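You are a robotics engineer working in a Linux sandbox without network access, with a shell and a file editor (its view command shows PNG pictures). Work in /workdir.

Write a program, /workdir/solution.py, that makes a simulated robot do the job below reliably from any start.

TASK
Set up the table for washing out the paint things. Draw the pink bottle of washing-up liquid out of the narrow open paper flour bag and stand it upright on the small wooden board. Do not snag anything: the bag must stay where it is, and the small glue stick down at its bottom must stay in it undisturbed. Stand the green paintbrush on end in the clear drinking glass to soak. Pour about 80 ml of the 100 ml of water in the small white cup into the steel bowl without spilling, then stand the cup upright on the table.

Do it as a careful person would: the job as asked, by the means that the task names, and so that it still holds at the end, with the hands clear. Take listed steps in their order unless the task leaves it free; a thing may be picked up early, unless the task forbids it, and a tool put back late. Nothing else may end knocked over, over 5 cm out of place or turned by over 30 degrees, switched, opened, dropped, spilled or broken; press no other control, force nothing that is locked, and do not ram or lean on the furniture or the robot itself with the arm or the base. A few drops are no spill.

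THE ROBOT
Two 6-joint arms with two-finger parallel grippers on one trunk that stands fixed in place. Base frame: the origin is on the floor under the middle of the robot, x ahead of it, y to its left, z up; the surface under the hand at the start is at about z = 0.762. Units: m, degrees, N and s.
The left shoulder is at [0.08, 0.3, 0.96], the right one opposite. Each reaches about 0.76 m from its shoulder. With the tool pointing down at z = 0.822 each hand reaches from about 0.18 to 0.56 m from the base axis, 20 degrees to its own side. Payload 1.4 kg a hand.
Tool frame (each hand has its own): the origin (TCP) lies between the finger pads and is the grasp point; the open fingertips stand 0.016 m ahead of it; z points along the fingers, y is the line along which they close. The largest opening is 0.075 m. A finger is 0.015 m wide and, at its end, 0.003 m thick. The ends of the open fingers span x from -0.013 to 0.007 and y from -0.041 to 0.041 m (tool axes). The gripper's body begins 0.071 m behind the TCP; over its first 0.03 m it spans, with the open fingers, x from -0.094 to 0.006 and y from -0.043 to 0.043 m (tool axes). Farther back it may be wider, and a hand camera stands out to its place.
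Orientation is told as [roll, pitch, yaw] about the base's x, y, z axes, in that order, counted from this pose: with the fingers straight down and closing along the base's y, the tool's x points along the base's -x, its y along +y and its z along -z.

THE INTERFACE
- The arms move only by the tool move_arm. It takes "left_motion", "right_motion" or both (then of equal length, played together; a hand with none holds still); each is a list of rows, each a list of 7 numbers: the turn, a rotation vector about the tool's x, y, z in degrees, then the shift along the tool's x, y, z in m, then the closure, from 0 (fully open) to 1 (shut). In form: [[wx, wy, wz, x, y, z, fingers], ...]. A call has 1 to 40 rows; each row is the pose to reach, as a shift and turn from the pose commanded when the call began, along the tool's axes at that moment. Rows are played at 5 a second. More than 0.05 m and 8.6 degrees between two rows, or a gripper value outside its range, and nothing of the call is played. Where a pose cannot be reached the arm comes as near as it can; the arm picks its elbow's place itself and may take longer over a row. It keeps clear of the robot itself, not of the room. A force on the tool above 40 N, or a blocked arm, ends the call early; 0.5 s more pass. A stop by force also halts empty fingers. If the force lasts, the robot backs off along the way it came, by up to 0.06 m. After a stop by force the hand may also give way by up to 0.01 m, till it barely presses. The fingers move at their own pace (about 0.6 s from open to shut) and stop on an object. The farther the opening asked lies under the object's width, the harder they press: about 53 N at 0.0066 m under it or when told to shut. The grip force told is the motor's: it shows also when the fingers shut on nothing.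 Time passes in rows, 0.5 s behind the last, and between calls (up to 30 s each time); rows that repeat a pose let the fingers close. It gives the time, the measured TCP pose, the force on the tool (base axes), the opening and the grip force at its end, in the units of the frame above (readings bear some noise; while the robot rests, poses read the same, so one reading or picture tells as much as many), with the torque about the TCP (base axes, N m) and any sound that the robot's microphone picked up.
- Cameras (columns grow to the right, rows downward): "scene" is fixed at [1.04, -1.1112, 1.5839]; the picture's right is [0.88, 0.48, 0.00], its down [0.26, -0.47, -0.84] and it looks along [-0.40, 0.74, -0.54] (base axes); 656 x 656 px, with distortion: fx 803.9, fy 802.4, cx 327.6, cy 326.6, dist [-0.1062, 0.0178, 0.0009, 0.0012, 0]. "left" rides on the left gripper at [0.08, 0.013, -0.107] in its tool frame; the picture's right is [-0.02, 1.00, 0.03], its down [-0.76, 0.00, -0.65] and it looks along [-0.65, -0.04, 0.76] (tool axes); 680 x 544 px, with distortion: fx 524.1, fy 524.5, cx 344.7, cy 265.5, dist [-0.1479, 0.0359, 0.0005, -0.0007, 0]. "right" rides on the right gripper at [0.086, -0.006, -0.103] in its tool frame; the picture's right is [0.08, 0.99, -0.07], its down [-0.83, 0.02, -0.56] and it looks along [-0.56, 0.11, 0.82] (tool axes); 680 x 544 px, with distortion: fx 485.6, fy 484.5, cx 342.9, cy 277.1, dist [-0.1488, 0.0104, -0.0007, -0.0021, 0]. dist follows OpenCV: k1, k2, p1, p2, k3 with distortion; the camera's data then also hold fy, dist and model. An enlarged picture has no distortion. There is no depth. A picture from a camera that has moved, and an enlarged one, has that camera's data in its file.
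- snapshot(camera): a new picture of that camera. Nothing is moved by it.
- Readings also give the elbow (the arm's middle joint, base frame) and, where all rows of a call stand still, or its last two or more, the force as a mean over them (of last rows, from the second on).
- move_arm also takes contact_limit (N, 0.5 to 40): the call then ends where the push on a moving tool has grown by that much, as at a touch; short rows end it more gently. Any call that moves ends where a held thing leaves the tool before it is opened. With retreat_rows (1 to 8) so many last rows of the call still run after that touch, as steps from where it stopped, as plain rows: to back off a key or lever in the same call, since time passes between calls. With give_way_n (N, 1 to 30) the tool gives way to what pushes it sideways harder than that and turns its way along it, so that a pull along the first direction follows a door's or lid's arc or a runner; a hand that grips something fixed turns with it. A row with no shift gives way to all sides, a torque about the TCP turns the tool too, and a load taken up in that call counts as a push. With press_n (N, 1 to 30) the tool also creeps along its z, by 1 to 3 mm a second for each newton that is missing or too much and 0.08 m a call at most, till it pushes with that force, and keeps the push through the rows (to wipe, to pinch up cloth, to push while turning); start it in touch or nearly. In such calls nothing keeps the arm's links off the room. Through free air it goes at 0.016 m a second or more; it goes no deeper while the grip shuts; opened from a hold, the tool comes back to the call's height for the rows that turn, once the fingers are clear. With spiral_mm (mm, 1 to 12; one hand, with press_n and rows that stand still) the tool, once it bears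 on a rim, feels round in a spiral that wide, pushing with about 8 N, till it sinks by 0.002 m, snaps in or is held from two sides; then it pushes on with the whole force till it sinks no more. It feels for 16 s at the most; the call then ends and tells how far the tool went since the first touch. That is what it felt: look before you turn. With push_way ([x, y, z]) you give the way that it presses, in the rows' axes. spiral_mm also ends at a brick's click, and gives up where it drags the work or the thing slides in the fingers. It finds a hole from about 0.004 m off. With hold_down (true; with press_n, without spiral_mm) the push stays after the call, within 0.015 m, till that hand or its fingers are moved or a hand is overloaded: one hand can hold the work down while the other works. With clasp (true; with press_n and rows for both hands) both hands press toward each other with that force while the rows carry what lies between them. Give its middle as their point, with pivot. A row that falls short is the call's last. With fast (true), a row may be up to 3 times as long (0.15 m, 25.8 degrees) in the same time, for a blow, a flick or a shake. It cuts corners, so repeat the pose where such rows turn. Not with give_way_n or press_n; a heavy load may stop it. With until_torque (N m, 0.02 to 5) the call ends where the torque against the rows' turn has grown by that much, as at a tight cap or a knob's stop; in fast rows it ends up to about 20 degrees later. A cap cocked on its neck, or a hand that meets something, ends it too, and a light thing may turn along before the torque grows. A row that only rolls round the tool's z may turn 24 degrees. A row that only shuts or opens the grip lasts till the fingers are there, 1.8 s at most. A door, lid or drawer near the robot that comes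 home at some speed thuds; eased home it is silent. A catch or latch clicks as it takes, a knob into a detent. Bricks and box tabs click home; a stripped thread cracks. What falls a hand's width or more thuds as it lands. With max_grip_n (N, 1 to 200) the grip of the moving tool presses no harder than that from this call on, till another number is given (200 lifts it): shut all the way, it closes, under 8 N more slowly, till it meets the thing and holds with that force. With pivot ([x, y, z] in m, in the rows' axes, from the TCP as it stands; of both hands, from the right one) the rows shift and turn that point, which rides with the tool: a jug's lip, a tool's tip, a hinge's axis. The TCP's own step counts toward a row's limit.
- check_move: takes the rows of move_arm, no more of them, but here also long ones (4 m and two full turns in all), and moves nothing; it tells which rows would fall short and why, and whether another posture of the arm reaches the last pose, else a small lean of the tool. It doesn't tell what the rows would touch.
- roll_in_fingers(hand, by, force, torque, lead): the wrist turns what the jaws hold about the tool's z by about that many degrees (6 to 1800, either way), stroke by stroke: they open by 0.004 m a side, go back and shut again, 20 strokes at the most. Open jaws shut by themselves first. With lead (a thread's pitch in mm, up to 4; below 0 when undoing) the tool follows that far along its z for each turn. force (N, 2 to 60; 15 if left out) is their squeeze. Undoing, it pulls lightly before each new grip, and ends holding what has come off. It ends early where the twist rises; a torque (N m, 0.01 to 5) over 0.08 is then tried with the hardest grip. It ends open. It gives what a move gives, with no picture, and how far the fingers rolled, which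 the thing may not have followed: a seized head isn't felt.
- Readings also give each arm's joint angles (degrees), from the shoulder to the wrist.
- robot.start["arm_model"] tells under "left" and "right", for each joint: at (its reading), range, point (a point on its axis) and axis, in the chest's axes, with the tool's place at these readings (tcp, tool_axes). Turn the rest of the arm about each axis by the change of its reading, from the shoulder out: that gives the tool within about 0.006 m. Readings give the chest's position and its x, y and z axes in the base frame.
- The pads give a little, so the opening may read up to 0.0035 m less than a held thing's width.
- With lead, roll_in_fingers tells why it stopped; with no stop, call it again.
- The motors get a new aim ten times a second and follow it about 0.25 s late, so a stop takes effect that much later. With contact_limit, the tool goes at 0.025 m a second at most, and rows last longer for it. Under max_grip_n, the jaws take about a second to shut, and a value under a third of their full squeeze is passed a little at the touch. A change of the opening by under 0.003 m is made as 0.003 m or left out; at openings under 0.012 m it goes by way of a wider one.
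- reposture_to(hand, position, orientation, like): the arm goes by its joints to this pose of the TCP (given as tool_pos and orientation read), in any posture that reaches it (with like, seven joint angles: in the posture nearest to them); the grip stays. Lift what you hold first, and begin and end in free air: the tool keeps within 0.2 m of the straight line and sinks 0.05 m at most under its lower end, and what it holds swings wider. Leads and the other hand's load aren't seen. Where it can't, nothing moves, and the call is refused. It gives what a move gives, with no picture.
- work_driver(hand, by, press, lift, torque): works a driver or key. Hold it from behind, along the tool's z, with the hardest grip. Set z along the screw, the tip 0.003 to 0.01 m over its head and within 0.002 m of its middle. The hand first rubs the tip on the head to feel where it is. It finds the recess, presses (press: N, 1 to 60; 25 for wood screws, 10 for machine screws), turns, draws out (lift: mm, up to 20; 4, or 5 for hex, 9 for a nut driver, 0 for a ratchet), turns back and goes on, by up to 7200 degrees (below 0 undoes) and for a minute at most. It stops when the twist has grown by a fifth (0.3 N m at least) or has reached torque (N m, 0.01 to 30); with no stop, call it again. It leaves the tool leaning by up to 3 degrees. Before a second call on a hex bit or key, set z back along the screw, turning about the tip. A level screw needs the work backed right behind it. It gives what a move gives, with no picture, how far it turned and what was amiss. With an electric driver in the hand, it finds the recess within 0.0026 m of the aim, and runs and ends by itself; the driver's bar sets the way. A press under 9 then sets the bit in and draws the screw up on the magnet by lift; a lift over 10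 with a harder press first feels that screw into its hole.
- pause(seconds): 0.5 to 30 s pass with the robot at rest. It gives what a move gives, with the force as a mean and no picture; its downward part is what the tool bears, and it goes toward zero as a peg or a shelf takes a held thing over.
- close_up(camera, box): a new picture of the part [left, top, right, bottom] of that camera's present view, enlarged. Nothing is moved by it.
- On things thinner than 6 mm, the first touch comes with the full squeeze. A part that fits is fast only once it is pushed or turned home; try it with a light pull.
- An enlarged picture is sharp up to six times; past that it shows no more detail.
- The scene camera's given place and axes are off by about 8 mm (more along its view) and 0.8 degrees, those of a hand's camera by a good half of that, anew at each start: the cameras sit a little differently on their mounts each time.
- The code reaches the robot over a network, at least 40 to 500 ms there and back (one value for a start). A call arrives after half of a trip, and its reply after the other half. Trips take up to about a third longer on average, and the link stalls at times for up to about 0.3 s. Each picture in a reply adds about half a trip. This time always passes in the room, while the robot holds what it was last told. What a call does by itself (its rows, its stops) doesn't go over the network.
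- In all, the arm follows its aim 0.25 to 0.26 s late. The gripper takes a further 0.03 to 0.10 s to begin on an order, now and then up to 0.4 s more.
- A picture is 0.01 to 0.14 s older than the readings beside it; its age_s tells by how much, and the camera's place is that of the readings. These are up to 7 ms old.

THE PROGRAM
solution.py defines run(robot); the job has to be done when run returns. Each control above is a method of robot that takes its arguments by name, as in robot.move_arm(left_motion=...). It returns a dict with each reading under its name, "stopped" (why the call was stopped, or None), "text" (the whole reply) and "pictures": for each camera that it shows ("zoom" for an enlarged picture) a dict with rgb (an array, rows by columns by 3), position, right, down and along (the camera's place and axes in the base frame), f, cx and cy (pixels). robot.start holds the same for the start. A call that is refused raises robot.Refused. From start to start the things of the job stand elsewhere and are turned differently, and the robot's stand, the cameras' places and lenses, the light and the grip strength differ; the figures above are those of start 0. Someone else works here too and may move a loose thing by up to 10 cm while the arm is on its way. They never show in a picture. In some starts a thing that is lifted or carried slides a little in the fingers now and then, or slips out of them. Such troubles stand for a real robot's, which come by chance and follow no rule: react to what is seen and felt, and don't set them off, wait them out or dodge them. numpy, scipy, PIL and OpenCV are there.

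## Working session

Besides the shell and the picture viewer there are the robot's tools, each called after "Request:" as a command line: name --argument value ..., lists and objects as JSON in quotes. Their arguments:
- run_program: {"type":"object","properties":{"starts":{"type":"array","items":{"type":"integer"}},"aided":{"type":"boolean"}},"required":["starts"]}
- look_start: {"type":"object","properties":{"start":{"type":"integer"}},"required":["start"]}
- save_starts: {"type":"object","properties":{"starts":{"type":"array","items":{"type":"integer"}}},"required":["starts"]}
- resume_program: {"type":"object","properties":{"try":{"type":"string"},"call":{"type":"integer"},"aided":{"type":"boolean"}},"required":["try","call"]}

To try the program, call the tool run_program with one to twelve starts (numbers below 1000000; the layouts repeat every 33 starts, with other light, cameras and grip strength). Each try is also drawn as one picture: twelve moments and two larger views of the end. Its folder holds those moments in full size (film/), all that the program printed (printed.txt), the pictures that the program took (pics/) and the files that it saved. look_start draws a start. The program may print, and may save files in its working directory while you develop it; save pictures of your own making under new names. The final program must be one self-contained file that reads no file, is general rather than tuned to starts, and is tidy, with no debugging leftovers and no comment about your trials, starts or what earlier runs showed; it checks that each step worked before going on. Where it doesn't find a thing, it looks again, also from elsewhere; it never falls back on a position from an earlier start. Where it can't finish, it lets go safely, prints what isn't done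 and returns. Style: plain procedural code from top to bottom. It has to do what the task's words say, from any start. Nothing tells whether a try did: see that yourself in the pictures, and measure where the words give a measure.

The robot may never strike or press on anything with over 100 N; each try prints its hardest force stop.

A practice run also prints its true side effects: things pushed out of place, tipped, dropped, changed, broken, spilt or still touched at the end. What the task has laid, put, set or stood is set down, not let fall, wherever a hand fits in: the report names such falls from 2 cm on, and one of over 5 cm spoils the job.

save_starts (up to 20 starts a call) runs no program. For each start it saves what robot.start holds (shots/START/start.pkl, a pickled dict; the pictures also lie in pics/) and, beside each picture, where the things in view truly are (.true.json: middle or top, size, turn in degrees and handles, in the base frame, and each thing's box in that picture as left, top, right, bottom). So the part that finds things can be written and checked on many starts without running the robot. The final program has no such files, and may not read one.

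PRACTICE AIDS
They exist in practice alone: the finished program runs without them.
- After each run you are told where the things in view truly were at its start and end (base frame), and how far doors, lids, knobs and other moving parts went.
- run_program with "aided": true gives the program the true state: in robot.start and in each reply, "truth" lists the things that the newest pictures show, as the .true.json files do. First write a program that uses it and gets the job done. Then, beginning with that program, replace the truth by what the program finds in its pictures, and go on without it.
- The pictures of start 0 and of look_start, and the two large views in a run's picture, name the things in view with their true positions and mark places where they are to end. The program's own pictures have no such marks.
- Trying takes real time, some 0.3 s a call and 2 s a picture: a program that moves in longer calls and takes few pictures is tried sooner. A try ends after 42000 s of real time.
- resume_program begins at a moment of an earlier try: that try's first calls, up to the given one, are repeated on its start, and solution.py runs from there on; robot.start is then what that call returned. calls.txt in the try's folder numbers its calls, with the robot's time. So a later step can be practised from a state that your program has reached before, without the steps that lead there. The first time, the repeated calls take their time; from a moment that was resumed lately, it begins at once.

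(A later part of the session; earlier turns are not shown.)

```bash
cd /workdir && cat src/a_geom.py src/c_know.py
```

```text
"""Set up the table for washing paint things: bottle onto the board, brush into the glass, water into the bowl."""
import cv2
import numpy as np
from scipy.spatial.transform import Rotation

# Lengths are in metres and angles in radians. A pose is a 4 x 4 matrix; most helpers also take stacks of them.
DEG = np.pi / 180
UP = np.array([0.0, 0.0, 1.0])


# ---------------------------------------------------------------- poses

def turn(axis, angle):
    """Rotation about the x (0), y (1) or z (2) axis."""
    angle = np.asarray(angle, float)
    i, j = (axis + 1) % 3, (axis + 2) % 3
    rot = np.zeros(angle.shape + (3, 3))
    rot[..., axis, axis] = 1
    rot[..., i, i] = rot[..., j, j] = np.cos(angle)
    rot[..., j, i] = np.sin(angle)
    rot[..., i, j] = -np.sin(angle)
    return rot


def from_vector(vector):
    vector = np.array(vector, float)
    return Rotation.from_rotvec(vector.reshape(-1, 3)).as_matrix().reshape(vector.shape + (3,))


def to_vector(rot):
    return Rotation.from_matrix(rot.reshape(-1, 3, 3)).as_rotvec().reshape(rot.shape[:-1])


def pose(rot=np.eye(3), at=(0, 0, 0)):
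    at = np.asarray(at, float)
    out = np.zeros(np.broadcast_shapes(rot.shape[:-2], at.shape[:-1]) + (4, 4))
    out[..., :3, :3], out[..., :3, 3], out[..., 3, 3] = rot, at, 1
    return out


def inverse(frame):
    rot = np.swapaxes(frame[..., :3, :3], -1, -2)
    return pose(rot, -(rot @ frame[..., :3, 3:])[..., 0])


def carried(frame, points):
    """Points given in a frame, in the axes that the frame is given in."""
    return np.asarray(points) @ np.swapaxes(frame[..., :3, :3], -1, -2) + frame[..., None, :3, 3]


def shifted(frame, by):
    return pose(frame[..., :3, :3], frame[..., :3, 3] + by)


def nudged(frame, change):
    """The frame shifted by change[:3] and turned about its own origin by change[3:]."""
    return pose(from_vector(change[..., 3:]) @ frame[..., :3, :3], frame[..., :3, 3] + change[..., :3])


def difference(a, b):
    """The change that nudges frame a onto frame b."""
    rot = b[..., :3, :3] @ np.swapaxes(a[..., :3, :3], -1, -2)
    return np.concatenate([b[..., :3, 3] - a[..., :3, 3], to_vector(rot)], -1)


def xyz(x, y, z):
    return np.stack(np.broadcast_arrays(x, y, z), -1).astype(float)


def length(vector):
    return np.sqrt(np.einsum("...i,...i->...", vector, vector))


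def unit(vector):
    return vector / (length(vector)[..., None] + 1e-12)


def heading(vector):
    return np.arctan2(vector[..., 1], vector[..., 0])


# ---------------------------------------------------------------- the arms

UPPER_ARM, FOREARM, ELBOW_CRANK, WRIST, SHOULDER_OUT = 0.264, 0.2522, 13.76 * DEG, 0.0739, 0.02
WRIST_TO_TCP = np.array([0.044, 0.0, 0.1664])
SHOULDER_LEAN = -0.89 * DEG
# The elbow is kept a little bent, for the arm wavers when it is stretched out.
JOINT_LOW = np.array([-148, -88, 24.5, -88, 2, -118]) * DEG
JOINT_HIGH = np.array([173, 118, 175, 88, 178, 118]) * DEG
WIDEST_GAP = 0.075

# The motors' stiffness (N m a radian) and friction, and how the joints give and rattle beyond what the motors read.
STIFFNESS = np.array([80.0, 80, 80, 10, 10, 10])
FRICTION = np.array([0.2, 0.03, 0.08, 0.25, 0.27, 0.27]) * DEG
FRICTION_PER_TORQUE = np.array([0, 0.075, 0.07, 0.11, 0.5, 0]) * DEG
GIVE = np.array([0, 0.05, 0.02, 0.33, 0.29, 0.3]) * DEG
PLAY = np.array([0.11, 0.11, 0.11, 0.13, 0.17, 0.0]) * DEG
OWN_WEIGHT = np.array([0, 21.0, 15.5, 12.0, 8.0, 8.0])


def arm_frames(arm, q):
    """Frames at the six joints, then the tool's, for joint angles q."""
    side = arm["side"]
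    steps = [(turn(2, side * q[..., 0]), [0, 0, 0]),
             (turn(1, q[..., 1]), [SHOULDER_OUT, 0, 0]),
             (turn(1, q[..., 2] - ELBOW_CRANK), [0, 0, UPPER_ARM]),
             (turn(1, q[..., 3] + ELBOW_CRANK), [0, 0, FOREARM]),
             (turn(0, side * (q[..., 4] - np.pi / 2)), [0, 0, WRIST]),
             (turn(2, side * q[..., 5]), [0, 0, 0]),
             (np.eye(3), WRIST_TO_TCP)]
    frames = [arm["base"]]
    for step in steps:
        frames.append(frames[-1] @ pose(*step))
    return frames[1:]


def tool_at(arm, q):
    return arm_frames(arm, q)[-1]


def joints_for(arm, tool):
    """Joint angles that give a tool pose, limits aside. Where the arm is too short, it is stretched toward the pose."""
    side, tool = arm["side"], inverse(arm["base"]) @ tool
    wrist = tool[..., :3, 3] - tool[..., :3, :3] @ WRIST_TO_TCP
    swing = heading(wrist)
    rot = turn(2, -swing) @ tool[..., :3, :3]
    pitch = (np.arctan2(rot[..., 0, 2], rot[..., 2, 2]) + 1) % (2 * np.pi) - 1
    out = length(wrist[..., :2]) - SHOULDER_OUT - WRIST * np.sin(pitch)
    up = wrist[..., 2] - WRIST * np.cos(pitch)
    cosine = (out ** 2 + up ** 2 - UPPER_ARM ** 2 - FOREARM ** 2) / (2 * UPPER_ARM * FOREARM)
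    bend = np.arccos(np.clip(cosine, -1, 0.978))
    lean = np.arctan2(out, up) - np.arctan2(FOREARM * np.sin(bend), UPPER_ARM + FOREARM * np.cos(bend))
    elbow = bend + ELBOW_CRANK
    return np.stack([side * swing, lean, elbow, pitch - lean - elbow,
                     np.pi / 2 - side * np.arcsin(np.clip(rot[..., 1, 2], -1, 1)),
                     side * np.arctan2(rot[..., 1, 0], rot[..., 1, 1])], -1)


def joint_room(arm, q):
    """The least angle left to any joint limit; negative where the posture can't be had."""
    low, high = JOINT_LOW + np.maximum(arm["offsets"], 0), JOINT_HIGH + np.minimum(arm["offsets"], 0)
    return np.minimum(q - low, high - q).min(-1)


def room_at(arm, tools):
    """The joint room at tool poses, less a degree for each millimetre that the arm is too short."""
    q = joints_for(arm, tools)
    return joint_room(arm, q) - 1000 * DEG * length((tool_at(arm, q) - tools)[..., :3, 3])


def levers(arm, q, point):
    """Torque on each joint from one newton of weight hanging at a point of the tool."""
    frames = arm_frames(arm, q)
    at = carried(frames[-1], [point])[..., 0, :]
    signs = [arm["side"], 1, 1, 1, arm["side"], arm["side"]]
    return np.stack([-sign * np.cross(frame[..., :3, axis], at - frame[..., :3, 3])[..., 2]
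                     for frame, axis, sign in zip(frames, [2, 1, 1, 1, 0, 2], signs)], -1)


def torques(arm, q, weight):
    """Torque on each joint from the arm's own weight and a load."""
    return OWN_WEIGHT * levers(arm, q, [-0.033, 0, -0.095]) + np.asarray(weight)[..., None] * levers(arm, q, arm["hook"])


def friction(arm, q, weight):
    """By how much each motor trails its order."""
    return FRICTION + FRICTION_PER_TORQUE * abs(torques(arm, q, weight))


def bending(arm, q, way, weight):
    """By how much the joints lie beyond their motors."""
    torque = torques(arm, q, weight)
    rattle = np.where(np.arange(6) == 0, -way, np.tanh(torque / 0.1))
    return GIVE * torque + PLAY * rattle


def pointing(azimuth, pitch):
    """Tool axes with the fingers pitched below the horizontal, closing level, and the hand camera underneath."""
    return turn(2, azimuth) @ turn(1, np.pi / 2 + pitch)


# ---------------------------------------------------------------- what is known

# All that isn't known exactly (the cameras' seats, the joints' offsets, the table's height, the things' sizes and
# poses) is one vector of unknowns, w["x"]. Each sighting of a thing adds equations; all are solved together.
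THINGS = ("bag", "bowl", "board", "bottle", "cup", "brush", "glass")
ABOUT_TABLE_HEIGHT = 0.762
STANDING = np.array([0.05, 0.05, 0.0003, 0.002, 0.002, 0.5])
GOOD_FIT, NO_FIT = 0.55, 0.36


def add_unknowns(w, spreads):
    """Add unknowns that are expected to be zero, give or take these spreads, and return their places in the vector."""
    first = len(w["x"])
    w["x"], w["spread"] = np.r_[w["x"], np.zeros(len(spreads))], np.r_[w["spread"], spreads]
    return np.arange(first, len(w["x"]))


def doubt_stretch(w, arm):
    """A nearly straight arm strays from its readings by a centimetre or two, and differently in each part of the room."""
    arm["stretch_slot"] = add_unknowns(w, [0.008] * 3 + [0.006] * 3).reshape(2, 3)


def astray(arm, q, x):
    """The tool's shift that comes with straightening the elbow."""
    ramps = np.maximum([60 * DEG, 42 * DEG] - q[..., 2:3], 0) / (30 * DEG)
    return (ramps[..., None] * x[..., arm["stretch_slot"]]).sum(-2)


def new_world(robot):
    w = {"robot": robot, "dice": np.random.default_rng(1), "x": np.zeros(0), "spread": np.zeros(0), "sightings": [],
         "things": {}, "finished": [], "mistaken": [], "arms": {}, "headroom": 0.0, "water_left": np.inf,
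         "lenses": {name: dict(picture, camera=name) for name, picture in robot.start["pictures"].items()}}
    w["table_slot"] = add_unknowns(w, [0.008])
    w["scene_slot"] = add_unknowns(w, [0.009] * 3 + [0.7 * DEG] * 3)
    w["size_slots"] = {name: add_unknowns(w, [0.012]) for name in SHAPES}
    for name, side in (("left", -1.0), ("right", 1.0)):
        w["arms"][name] = {
            "name": name, "side": side, "shoulder": np.array([0.06, -0.3 * side, 0.96]),
            "closure": 0.0, "weight": 0.0, "hook": np.zeros(3), "way": np.zeros(6), "drag": np.zeros((2, 6)),
            "goal": np.zeros(6), "offsets": np.zeros(6),
            "joint_slot": add_unknowns(w, np.array([0.5, 0.3, 0.3, 1.8, 1.8, 2.5]) * DEG),
            "base_slot": add_unknowns(w, [0.005, 0.004, 0.003]),
            "camera_slot": add_unknowns(w, [0.0045] * 3 + [0.35 * DEG] * 3)}
        doubt_stretch(w, w["arms"][name])
    take_readings(w, robot.start)
    for name, arm in w["arms"].items():
        arm["seat"] = inverse(arm["told"]) @ told_camera(w["lenses"][name])
        fit = measure(w["lenses"][name], "fingers", inverse(arm["seat"]), 0.014, lambda points: True, tilt=0.5 * DEG)
        if fit and fit["found"] > 0.4:
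            add_sighting(w, w["lenses"][name], "fingers", fit)
        arm["order"], arm["goal"], arm["came_from"] = arm["read"], arm["q"], None
    return w


def take_readings(w, reply):
    for name, arm in w["arms"].items():
        rot = Rotation.from_euler("xyz", reply[name + "_orientation"], degrees=True).as_matrix() @ turn(1, np.pi)
        arm["told"] = pose(rot, reply[name + "_tool_pos"])
        arm["read"] = np.delete(reply[name + "_joint angles"], 2) * DEG
        arm["gap"] = reply[name + "_finger_gap"]
    refresh_arms(w)


def refresh_arms(w):
    """Work out the arms' true postures from their readings."""
    for arm in w["arms"].values():
        shift = w["x"][arm["base_slot"]] + astray(arm, arm["read"], w["x"])
        arm["base"] = pose(turn(1, SHOULDER_LEAN), arm["shoulder"] + shift)
        arm["goal"] = arm["goal"] + w["x"][arm["joint_slot"]] - arm["offsets"]
        arm["offsets"] = w["x"][arm["joint_slot"]]
        arm["q"] = arm["read"] + arm["offsets"] + bending(arm, arm["read"], arm["way"], arm["weight"])


def table_height(w):
    return ABOUT_TABLE_HEIGHT + w["x"][w["table_slot"][0]]


def other_arm(w, arm):
    return w["arms"]["left" if arm["name"] == "right" else "right"]


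def tool_pose(w, arm, x):
    change = x - w["x"]
    shift = change[..., arm["base_slot"]] + astray(arm, arm["read"], change)
    return shifted(tool_at(arm, arm["q"] + change[..., arm["joint_slot"]]), shift)


def camera_seat(w, arm):
    return nudged(arm["seat"], w["x"][arm["camera_slot"]])


def camera_pose(w, picture, x):
    """Where the camera truly was for a picture that has just been taken."""
    if picture["camera"] == "scene":
        return nudged(told_camera(picture), x[..., w["scene_slot"]])
    arm = w["arms"][picture["camera"]]
    return tool_pose(w, arm, x) @ nudged(inverse(arm["told"]) @ told_camera(picture), x[..., arm["camera_slot"]])


def thing_pose(w, name, x=None):
    x, thing = w["x"] if x is None else x, w["things"][name]
    if thing["holder"]:
        return tool_pose(w, w["arms"][thing["holder"]], x) @ nudged(np.eye(4), x[..., thing["slot"]]) @ thing["pose"]
    return shifted(nudged(thing["pose"], x[..., thing["slot"]]), (ABOUT_TABLE_HEIGHT + x[..., w["table_slot"]]) * UP)


def resting_height(w, name, at):
    """How far over the table a thing's frame lies when it rests at this place."""
    floor = 0.0
    for under, half, height in (("bag", BAG_HALF, BAG_FLOOR), ("board", BOARD_HALF, 2 * BOARD_HALF[2])):
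        if name == "bottle" and under in w["things"]:
            floor = np.where((abs(carried(inverse(thing_pose(w, under)), at)) < half)[..., :2].all(-1), height, floor)
    return floor + (BRUSH_RADIUS if name == "brush" else 0.0) + 0 * at[..., 2]


def note_standing(w, name, frame, spreads=STANDING):
    """From now on the thing rests about here."""
    at = xyz(frame[0, 3], frame[1, 3], resting_height(w, name, frame[None, :3, 3])[0])
    w["things"][name] = {"pose": pose(turn(2, heading(frame[:3, 0])), at), "slot": add_unknowns(w, spreads), "holder": None}


def note_leaning(w, name, frame):
    """From now on the thing rests about at this pose, on something else than the table."""
    slot = add_unknowns(w, [0.005] * 3 + [4 * DEG] * 3)
    w["things"][name] = {"pose": shifted(frame, -table_height(w) * UP), "slot": slot, "holder": None}


def note_held(w, arm, name, held, spreads):
    """From now on the thing rides with the tool, about at this pose in its frame."""
    w["things"][name] = {"pose": held, "slot": add_unknowns(w, spreads), "holder": arm["name"]}


def load_of(w, arm):
    """The name of what a hand holds and its pose in the tool's frame; None for an empty hand."""
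    for name, thing in w["things"].items():
        if thing["holder"] == arm["name"]:
            return name, nudged(np.eye(4), w["x"][thing["slot"]]) @ thing["pose"]
    return None


def solve(w):
    """Find the unknowns that fit all sightings best; those that disagree with the rest count little."""
    for _ in range(3):
        matrix, pull = np.diag(w["spread"] ** -2.0), np.zeros(len(w["x"]))
        for seen in w["sightings"]:
            matrix[np.ix_(seen["slots"], seen["slots"])] += seen["trust"] * seen["rows"].T @ seen["rows"]
            pull[seen["slots"]] += seen["trust"] * seen["rows"].T @ seen["values"]
        w["x"], w["certainty"] = np.linalg.solve(matrix, pull), matrix
        w["misfit"] = ((w["x"] / w["spread"]) ** 2).sum()
        for seen in w["sightings"]:
            misfit = ((seen["rows"] @ w["x"][seen["slots"]] - seen["values"]) ** 2).sum()
            seen["trust"] = 1 / (1 + misfit / 12)
            w["misfit"] += 12 * np.log1p(misfit / 12)
    refresh_arms(w)


def expected_view(w, picture, name, x):
    """The pose that a thing's middle should be measured at in a picture's axes. One that is larger seems nearer."""
    frame = tool_pose(w, w["arms"][picture["camera"]], x) if name == "fingers" else thing_pose(w, name, x)
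    view = inverse(camera_pose(w, picture, x)) @ frame @ pose(at=SHAPES[name][1])
    return shifted(view, -view[..., :3, 3] * x[..., w["size_slots"][name]])


def view_and_slopes(w, picture, name):
    """The expected view, and how it changes with each unknown."""
    view = expected_view(w, picture, name, w["x"])
    return view, difference(view, expected_view(w, picture, name, w["x"] + 1e-5 * np.eye(len(w["x"])))).T / 1e-5


def doubt(w, picture, name):
    """How far from its expected place a thing may well show in a picture."""
    solve(w)
    rows = view_and_slopes(w, picture, name)[1][:3]
    return np.sqrt(np.linalg.eigvalsh(rows @ np.linalg.solve(w["certainty"], rows.T))[-1])


def add_sighting(w, picture, name, fit):
    """Take a measured pose into what is known, unless it doesn't go with the rest."""
    measured = fit["pose"] @ pose(at=SHAPES[name][1])
    blur = {"bag": 0.003, "bowl": 0.001}.get(name, 0.0005) + (picture["camera"] != "scene") * 0.0015 * length(measured[:3, 3])
    blurs = np.repeat([blur, (3 if name == "bag" else 1) * DEG], 3)
    noise = np.linalg.inv(4 * fit["information"] + 1e-3 * np.eye(6)) + np.diag(blurs ** 2)
    if name != "fingers" and w["things"][name]["holder"]:
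        depth_blur = measured[:3, 3] * length(measured[:3, 3]) * 0.001 / SHAPES[name][2]
        noise[:3, :3] += np.outer(depth_blur, depth_blur)
    whiten = np.linalg.inv(np.linalg.cholesky((noise + noise.T) / 2))
    solve(w)
    earlier, misfit = w["sightings"], w["misfit"]
    for _ in range(2):
        expected, rows = view_and_slopes(w, picture, name)
        rows = whiten @ rows
        slots = np.flatnonzero(abs(rows).max(0) > 1e-3)
        values = whiten @ difference(expected, measured) + rows @ w["x"]
        w["sightings"] = earlier + [{"camera": picture["camera"], "slots": slots, "rows": rows[:, slots], "values": values,
                                     "trust": 1.0}]
        solve(w)
    fit["misfit"] = w["misfit"] - misfit  #DBG
    if w["misfit"] < misfit + 16:
        return True
    w["sightings"] = earlier
    solve(w)
    return False


def sightings_of(w, name):
    """The sightings of a thing at its present place."""
    return [seen for seen in w["sightings"] if np.isin(w["things"][name]["slot"], seen["slots"]).any()]
```

```bash
cd /workdir && cat src/d_room.py src/e_look.py
```

```text
# ---------------------------------------------------------------- what may be run into, and what hides things

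PLATFORM = (pose(at=[0.04, 0, 0.845]), np.array([0.118, 0.452, 0.028]))
MAST = (pose(at=[-0.03, 0, 0.87]), 0.035, 1.0)
BOWL_WALL = np.array([[0.0, 0.0], [0.05, 0.0], [0.09, 0.04], [BOWL_TOP, BOWL_HEIGHT]])

# Balls (x, y, z, radius) that cover the upper arm, the forearm and the wrist, by the number of the link's frame.
LINK_BALLS = {
    1: [[0, 0, 0.09, 0.036], [0, 0, 0.15, 0.036], [0, 0, 0.21, 0.036]],
    2: [[-0.02, 0, 0.01, 0.06], [-0.04, 0, 0.07, 0.04], [-0.03, 0, 0.12, 0.036], [-0.015, 0, 0.18, 0.036]],
    3: [[0, -0.015, 0, 0.04], [0, 0.015, 0, 0.04], [-0.04, 0, 0.035, 0.034], [-0.07, 0, 0.074, 0.04]]}


def hand_balls(w, arm, gap):
    """Balls that cover the gripper and its camera, in the tool's frame."""
    finger = [[0.005, 0.001, 0.014, 0.002], [-0.009, 0.001, 0.014, 0.002], [0.004, 0.002, 0.0, 0.003],
              [0.003, 0.003, -0.014, 0.004], [-0.024, 0.003, -0.012, 0.004], [0.001, 0.006, -0.03, 0.007],
              [-0.036, 0.006, -0.034, 0.007], [-0.001, 0.009, -0.046, 0.01], [-0.001, 0.009, -0.063, 0.011],
              [-0.03, 0.008, -0.058, 0.013], [-0.058, 0.008, -0.058, 0.012], [-0.086, 0.007, -0.063, 0.01]]
    balls = [[x, s * (gap / 2 + y), z, r] for x, y, z, r in finger for s in (-1, 1)]
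    balls += [[x, y, -0.074, 0.014] for x in (-0.005, -0.044, -0.082) for y in (-0.032, 0, 0.032)]
    balls += [[-0.044, 0, z, 0.034] for z in (-0.105, -0.135, -0.165)] + [[-0.08, 0, -0.098, 0.02]]
    camera = carried(camera_seat(w, arm), [[0, 0, -0.016]])[0]
    balls += [[*(camera + t * ([-0.015, 0, -0.13] - camera)), 0.009] for t in (0.3, 0.55, 0.8)]
    return np.array(balls + [[*camera, 0.019]])


def thing_balls(name):
    """Balls that cover a thing which is carried, in its own frame."""
    if name == "brush":
        return np.array([[x, 0, 0, 0.008] for x in np.linspace(-0.094, 0.094, 11)])
    if name == "bottle":
        return np.array([[x, 0, z, 0.027] for x in (-0.014, 0.014) for z in (0.025, 0.06, 0.1, 0.14)])
    return np.array([[(r - 0.003) * np.cos(a), (r - 0.003) * np.sin(a), z, 0.004] for a in np.arange(10) * np.pi / 5
                     for r, z in ((CUP_FOOT, 0.003), (0.032, CUP_HEIGHT / 2), (CUP_TOP, CUP_HEIGHT - 0.003))])


def arm_balls(w, arm, q, load=None, gap=None):
    """Middles and radii of the balls that cover an arm and its load, for one posture or a stack of them."""
    frames = arm_frames(arm, q)
    parts = [(frames[k], np.array(balls)) for k, balls in LINK_BALLS.items()]
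    parts.append((frames[-1], hand_balls(w, arm, gap or arm["gap"])))
    if load:
        parts.append((frames[-1] @ load[1], thing_balls(load[0])))
    return (np.concatenate([carried(frame, balls[:, :3]) for frame, balls in parts], -2),
            np.concatenate([balls[:, 3] for _, balls in parts]))


def line_distance(points, a, b):
    along = np.clip(((points - a) * (b - a)).sum(-1) / ((b - a) ** 2).sum(-1), 0, 1)
    return length(points - a - along[..., None] * (b - a))


def box_distance(points, frame, half):
    over = abs((points - frame[:3, 3]) @ frame[:3, :3]) - half
    return length(np.maximum(over, 0)) + np.minimum(over.max(-1), 0)


def drum_distance(points, frame, radius, height):
    local = (points - frame[:3, 3]) @ frame[:3, :3]
    out, up = length(local[..., :2]) - radius, abs(local[..., 2] - height / 2) - height / 2
    return np.hypot(np.maximum(out, 0), np.maximum(up, 0)) + np.minimum(np.maximum(out, up), 0)


def thing_distance(points, name, frame):
    if name == "bowl":
        local = points - frame[:3, 3]
        flat = np.stack([length(local[..., :2]), local[..., 2]], -1)
        return np.min([line_distance(flat, a, b) for a, b in zip(BOWL_WALL, BOWL_WALL[1:])], 0)
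    if name == "bottle":
        return np.minimum(drum_distance(points, frame, 0.038, 0.16), drum_distance(points, frame, 0.016, BOTTLE_HEIGHT))
    if name in ("cup", "glass"):
        return drum_distance(points, frame, *((CUP_TOP, CUP_HEIGHT) if name == "cup" else (GLASS_TOP, GLASS_HEIGHT)))
    if name == "brush":
        return box_distance(points, frame, [BRUSH_HALF, 0.008, 0.008])
    half, corner = (BOARD_HALF, 0.0) if name == "board" else (BAG_HALF, 0.01)
    return box_distance(points, shifted(frame, UP * half[2]), half - corner) - corner


def elbow_room(w, places, name):
    """How far places on the table are from all the other things, seen from above."""
    gaps = [box_distance(xyz(places[:, 0], places[:, 1], PLATFORM[0][2, 3]), *PLATFORM)]
    for other, thing in w["things"].items():
        if other != name and not thing["holder"]:
            frame = thing_pose(w, other)
            level = xyz(places[:, 0], places[:, 1], frame[2, 3] + 0.005)
            gaps.append(length(level - frame[:3, 3]) - BOWL_TOP if other == "bowl" else thing_distance(level, other, frame))
    return np.min(gaps, 0)


def room_distance(w, points, skip=()):
    """Distance from points to the nearest thing on the table or fixed part of the robot."""
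    gaps = [box_distance(points, *PLATFORM), drum_distance(points, *MAST)]
    gaps += [thing_distance(points, name, thing_pose(w, name)) for name, thing in w["things"].items()
             if name not in skip and not thing["holder"]]
    return np.min(gaps, 0)


def guard_room(w, arm, q):
    """Room left till the robot itself, going by its motors alone, holds the hand back from its platform."""
    balls = hand_balls(w, arm, WIDEST_GAP)
    tools = tool_at(dict(arm, base=pose(at=arm["shoulder"])), q - arm["offsets"])
    return (box_distance(carried(tools, balls[:, :3]), *PLATFORM) - balls[:, 3] - 0.012 * (balls[:, 0] < 0.01)).min(-1)


def clearance(w, arm, q, skip=(), load=None, gap=None):
    """Free room around an arm and its load (name, pose in the tool). The table's level is well known, so it counts less."""
    points, radii = arm_balls(w, arm, q, load, gap)
    height = points[..., 2] - table_height(w) - w["headroom"]
    free = np.minimum(room_distance(w, points, skip), height + 0.014 + 3 * np.minimum(height - radii, 0))
    other = other_arm(w, arm)
    frames = arm_frames(other, other["q"])
    corners = [frame[:3, 3] for frame in frames[1:5] + [frames[-1], frames[-1] @ other["seat"]]]
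    for a, b in zip(corners, corners[1:]):
        free = np.minimum(free, line_distance(points, a, b) - 0.09)
    elbow = arm_frames(arm, q)[2][..., None, :3, 3]
    own = line_distance(points, arm["shoulder"] - 0.05 * UP, elbow) - 0.055
    free = np.where(np.arange(len(radii)) < len(LINK_BALLS[1] + LINK_BALLS[2]), free, np.minimum(free, own))
    return np.minimum((free - radii).min(-1), guard_room(w, arm, q))


def gripper_distance(points, gap):
    """How far, at least, points in the tool's frame are from its wedge-shaped fingers and its body."""
    x, y, z = np.moveaxis(points, -1, 0)
    back, out = 0.016 - z, abs(y) - gap / 2
    finger = np.max([-back, -0.82 * (x + 0.009) - 0.57 * back, -out, out - 0.003 - 0.26 * back], 0)
    body = np.maximum(0.076 - back, abs(y) - 0.05)
    return np.maximum(np.minimum(finger, body), abs(x + 0.045) - 0.052)


def behind_gripper(start, end, gap, least=0.0):
    """Whether the gripper stands on a line of sight that starts near it; all in the tool's frame."""
    reach = np.minimum(np.linspace(least, 0.18, 30), length(end - start)[..., None])
    return gripper_distance(start[..., None, :] + unit(end - start)[..., None, :] * reach[..., None], gap).min(-1) < 0.003


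def in_the_open(w, camera, eye, points, name):
    """Whether nothing known, the camera's own arm aside, stands between an eye and points of the named thing."""
    reach = np.minimum(0.022 * 1.13 ** np.arange(30), length(eye - points)[..., None])
    rays = points[..., None, :] + unit(eye - points)[..., None, :] * reach[..., None]
    slim = [name, "glass", "brush", "board"] + ["bottle"] * (name == "bag")
    free = room_distance(w, rays, slim).min(-1) > 0.004
    for arm in w["arms"].values():
        load = load_of(w, arm)
        if load and load[0] not in slim:
            free &= thing_distance(np.linspace(points, eye, 40), load[0], thing_pose(w, load[0])).min(0) > 0.003
        if arm["name"] != camera:
            middles, radii = arm_balls(w, arm, arm["q"])
            free &= (line_distance(middles, points[..., None, :], eye) > radii).all(-1)
            to_tool = inverse(tool_at(arm, arm["q"]))
            free &= ~behind_gripper(carried(to_tool, points), carried(to_tool, [eye]), arm["gap"])
    return free & (name != "bowl" or eye[2] > table_height(w) + BOWL_HEIGHT + 0.04)


# ---------------------------------------------------------------- looking

def camera_now(w, camera):
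    if camera == "scene":
        return camera_pose(w, w["lenses"]["scene"], w["x"])
    arm = w["arms"][camera]
    return tool_at(arm, arm["q"]) @ camera_seat(w, arm)


def visible(w, camera, points, name):
    """Whether a camera, where it now is, has a free line of sight to points of a thing."""
    free = in_the_open(w, camera, camera_now(w, camera)[:3, 3], points, name)
    if camera != "scene":
        arm = w["arms"][camera]
        free &= ~behind_gripper(camera_seat(w, arm)[:3, 3], carried(inverse(tool_at(arm, arm["q"])), points), arm["gap"], 0.04)
    return free


def share_in_sight(w, camera, name):
    frame, eye = thing_pose(w, name), camera_now(w, camera)
    points = carried(frame, edge_points(name, (inverse(frame) @ eye)[:3, 3])[0])
    return (in_picture(w["lenses"][camera], carried(inverse(eye), points)) & visible(w, camera, points, name)).mean()


def take_picture(w, camera, middle=None, radius=0.0):
    """A new picture; given a ball, one that is enlarged to it."""
    lens, box = w["lenses"][camera], None
    if middle is not None:
        centre = carried(inverse(camera_now(w, camera)), [middle])[0]
        size = np.array(lens["rgb"].shape[1::-1])
        half = max(radius * lens["f"] * length(centre) / max(centre[2], 0.01) ** 2, 45)
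        if half < 0.36 * size.min():
            at = np.clip(pixels(lens, centre), half, size - 1 - half)
            box = [int(v) for v in np.r_[at - half, at + half]]
    reply = w["robot"].close_up(camera=camera, box=box) if box else w["robot"].snapshot(camera=camera)
    log_pic(w, camera, reply)  #DBG
    return dict(reply["pictures"]["zoom" if box else camera], camera=camera)


def picture_of(w, camera, name, frame, slack):
    return take_picture(w, camera, carried(frame, [SHAPES[name][1]])[0], 1.2 * SHAPES[name][2] + slack)


def fit_in(w, picture, name, frame, slack, **options):
    """Measure a thing near a pose in the room."""
    eye = camera_pose(w, picture, w["x"])
    fit = measure(picture, name, inverse(eye) @ frame, slack,
                  lambda points: visible(w, picture["camera"], carried(eye, points), name), **options)
    log_fit(w, picture, name, fit)  #DBG
    return fit


def is_good(fit):
    return fit is not None and fit["found"] > GOOD_FIT


def sight(w, picture, name):
    """Measure a thing where it is believed to be. Gives "there", "gone" or "unclear"."""
    slack = min(0.008 + 3 * doubt(w, picture, name), 0.1)
    options = {"tilt": 8 * DEG, "least": 0.2} if w["things"][name]["holder"] else {}
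    fit = fit_in(w, picture, name, thing_pose(w, name), slack, **options)
    if is_good(fit):
        return "there" if add_sighting(w, picture, name, fit) else "unclear"
    return "gone" if fit and fit["found"] < NO_FIT and share_in_sight(w, picture["camera"], name) > 0.75 else "unclear"


def sight_all(w, camera):
    """Take one picture and measure all that should be in it. Gives the names of the things that are there."""
    picture = take_picture(w, camera)
    return [name for name in ("bowl", "board", "cup", "bottle", "glass", "brush")
            if name in w["things"] and share_in_sight(w, camera, name) > 0.55 and sight(w, picture, name) == "there"]


def likely_places(w, picture, name, around=None):
    """Try a resting thing's outline all over the table, or around a point, and give the poses where it fits best."""
    _, middle, radius = SHAPES[name]
    eye = camera_pose(w, picture, w["x"])
    step = 0.004 if radius < 0.1 else 0.009
    x, y = np.meshgrid(np.arange(-0.05, 1.0, step), np.arange(-1.05, 1.05, step))
    places = xyz(x.ravel(), y.ravel(), table_height(w))
    keep = length(abs(places[:, :2]) - [0.06, 0.3]) < 0.9 if around is None else length((places - around)[:, :2]) < 0.16
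    places = places[keep]
    places = places[elbow_room(w, places, name) > {"bottle": -1, "brush": -0.03}.get(name, 0.018)]
    places[:, 2] += resting_height(w, name, places)
    centres = carried(inverse(eye), places + middle[2] * UP)
    keep = in_picture(picture, centres) & (centres[:, 2] > 1.5 * radius)
    places, centres = places[keep], centres[keep]
    if len(places) == 0:
        return []
    scale = picture["f"] / np.median(centres[:, 2])
    rgb = picture["rgb"].astype(np.float32)
    yaws = heading(eye[:3, 3] - places)[None]
    if name in ("bag", "board", "brush"):
        colour, size = {"bag": (LIGHT, 0.025), "board": (WOOD, 0.025), "brush": (GREEN, 0.004)}[name]
        tint = cv2.GaussianBlur(rgb @ colour, (0, 0), size * scale) - cv2.GaussianBlur(rgb @ colour, (0, 0), 2.5 * size * scale)
        places = places[np.argsort(-sample(tint, pixels(picture, centres)))[:1200 if name == "brush" else 5000]]
        yaws = np.arange(0, 2 * np.pi if name == "brush" else np.pi, 10 * step + 0.03)[:, None] + np.zeros(len(places))
    frames = pose(turn(2, yaws), places).reshape(-1, 4, 4)
    scores = outline_scores(picture, name, inverse(eye) @ frames, slopes(rgb, max(0.45 * step * scale, 0.6)))
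    order = np.argsort(-scores)[:600]
    frames = frames[order[visible(w, picture["camera"], frames[order, :3, 3] + UP * max(middle[2], 0.06), name)]]
    best = []
    while len(frames) and len(best) < 4:
        best.append(frames[0])
        frames = frames[length(frames[:, :3, 3] - frames[0, :3, 3]) > 0.6 * radius]
    return best


def outline_scores(picture, name, frames, gradients):
    """How well a thing's outline fits at each of many poses in the camera's axes; the poor ones are dropped early."""
    eyes = inverse(frames)[:, :3, 3]
    sectors = np.round(heading(eyes) / 0.5) + 20 * np.round(unit(eyes)[:, 2] / 0.25)
    groups = [np.flatnonzero(sectors == sector) for sector in np.unique(sectors)]
    models = [edge_points(name, eyes[group].mean(0)).astype(np.float32) for group in groups]
    scores, frames = np.ones(len(frames)), frames.astype(np.float32)
    for every, count in ((9, len(frames)), (3, 15000), (1, 3000)):
        least = np.sort(scores)[-min(count, len(scores))]
        scores[scores < least] = -1
        for group, model in zip(groups, models):
            group = group[scores[group] >= least]
            if len(group):
                at, normal = outline_in(picture, frames[group], model[:, ::every])
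                scores[group] = edge_strength(gradients, at, normal, model[3, ::every], CONTRAST.get(name, 15.0)).mean(1)
    return scores


def bristles_first(w, picture, frame):
    """The brush's pose or the same handle the other way round, whichever has the pale bristles at its end."""
    both = np.array([frame, frame @ pose(turn(2, np.pi), [-0.051, 0, 0])])
    spots = xyz(np.linspace(0.056, 0.096, 14), np.array([0, -0.018, 0.018])[:, None], 0).reshape(-1, 3)
    at = pixels(picture, carried(inverse(camera_pose(w, picture, w["x"])) @ both, spots))
    on, left, right = sample(picture["rgb"].astype(np.float32), at).reshape(2, 3, -1, 3).swapaxes(0, 1)
    return both[np.minimum(length(on - left), length(on - right)).mean(1).argmax()]


def search(w, picture, name, around=None):
    """Look for a thing in a picture and make sure of it in an enlarged one. True if it was found."""
    for frame in likely_places(w, picture, name, around):
        if any(other == name and length(frame[:3, 3] - at) < 0.3 * SHAPES[name][2] for other, at in w["mistaken"]):
            continue
        near = picture_of(w, picture["camera"], name, frame, 0.05)
        frame = bristles_first(w, near, frame) if name == "brush" else frame
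        fit = fit_in(w, near, name, frame, 0.012)
        if is_good(fit):
            before = dict(w["things"])
            note_standing(w, name, frame)
            if add_sighting(w, near, name, fit):
                return True
            w["things"] = before
    return False
```

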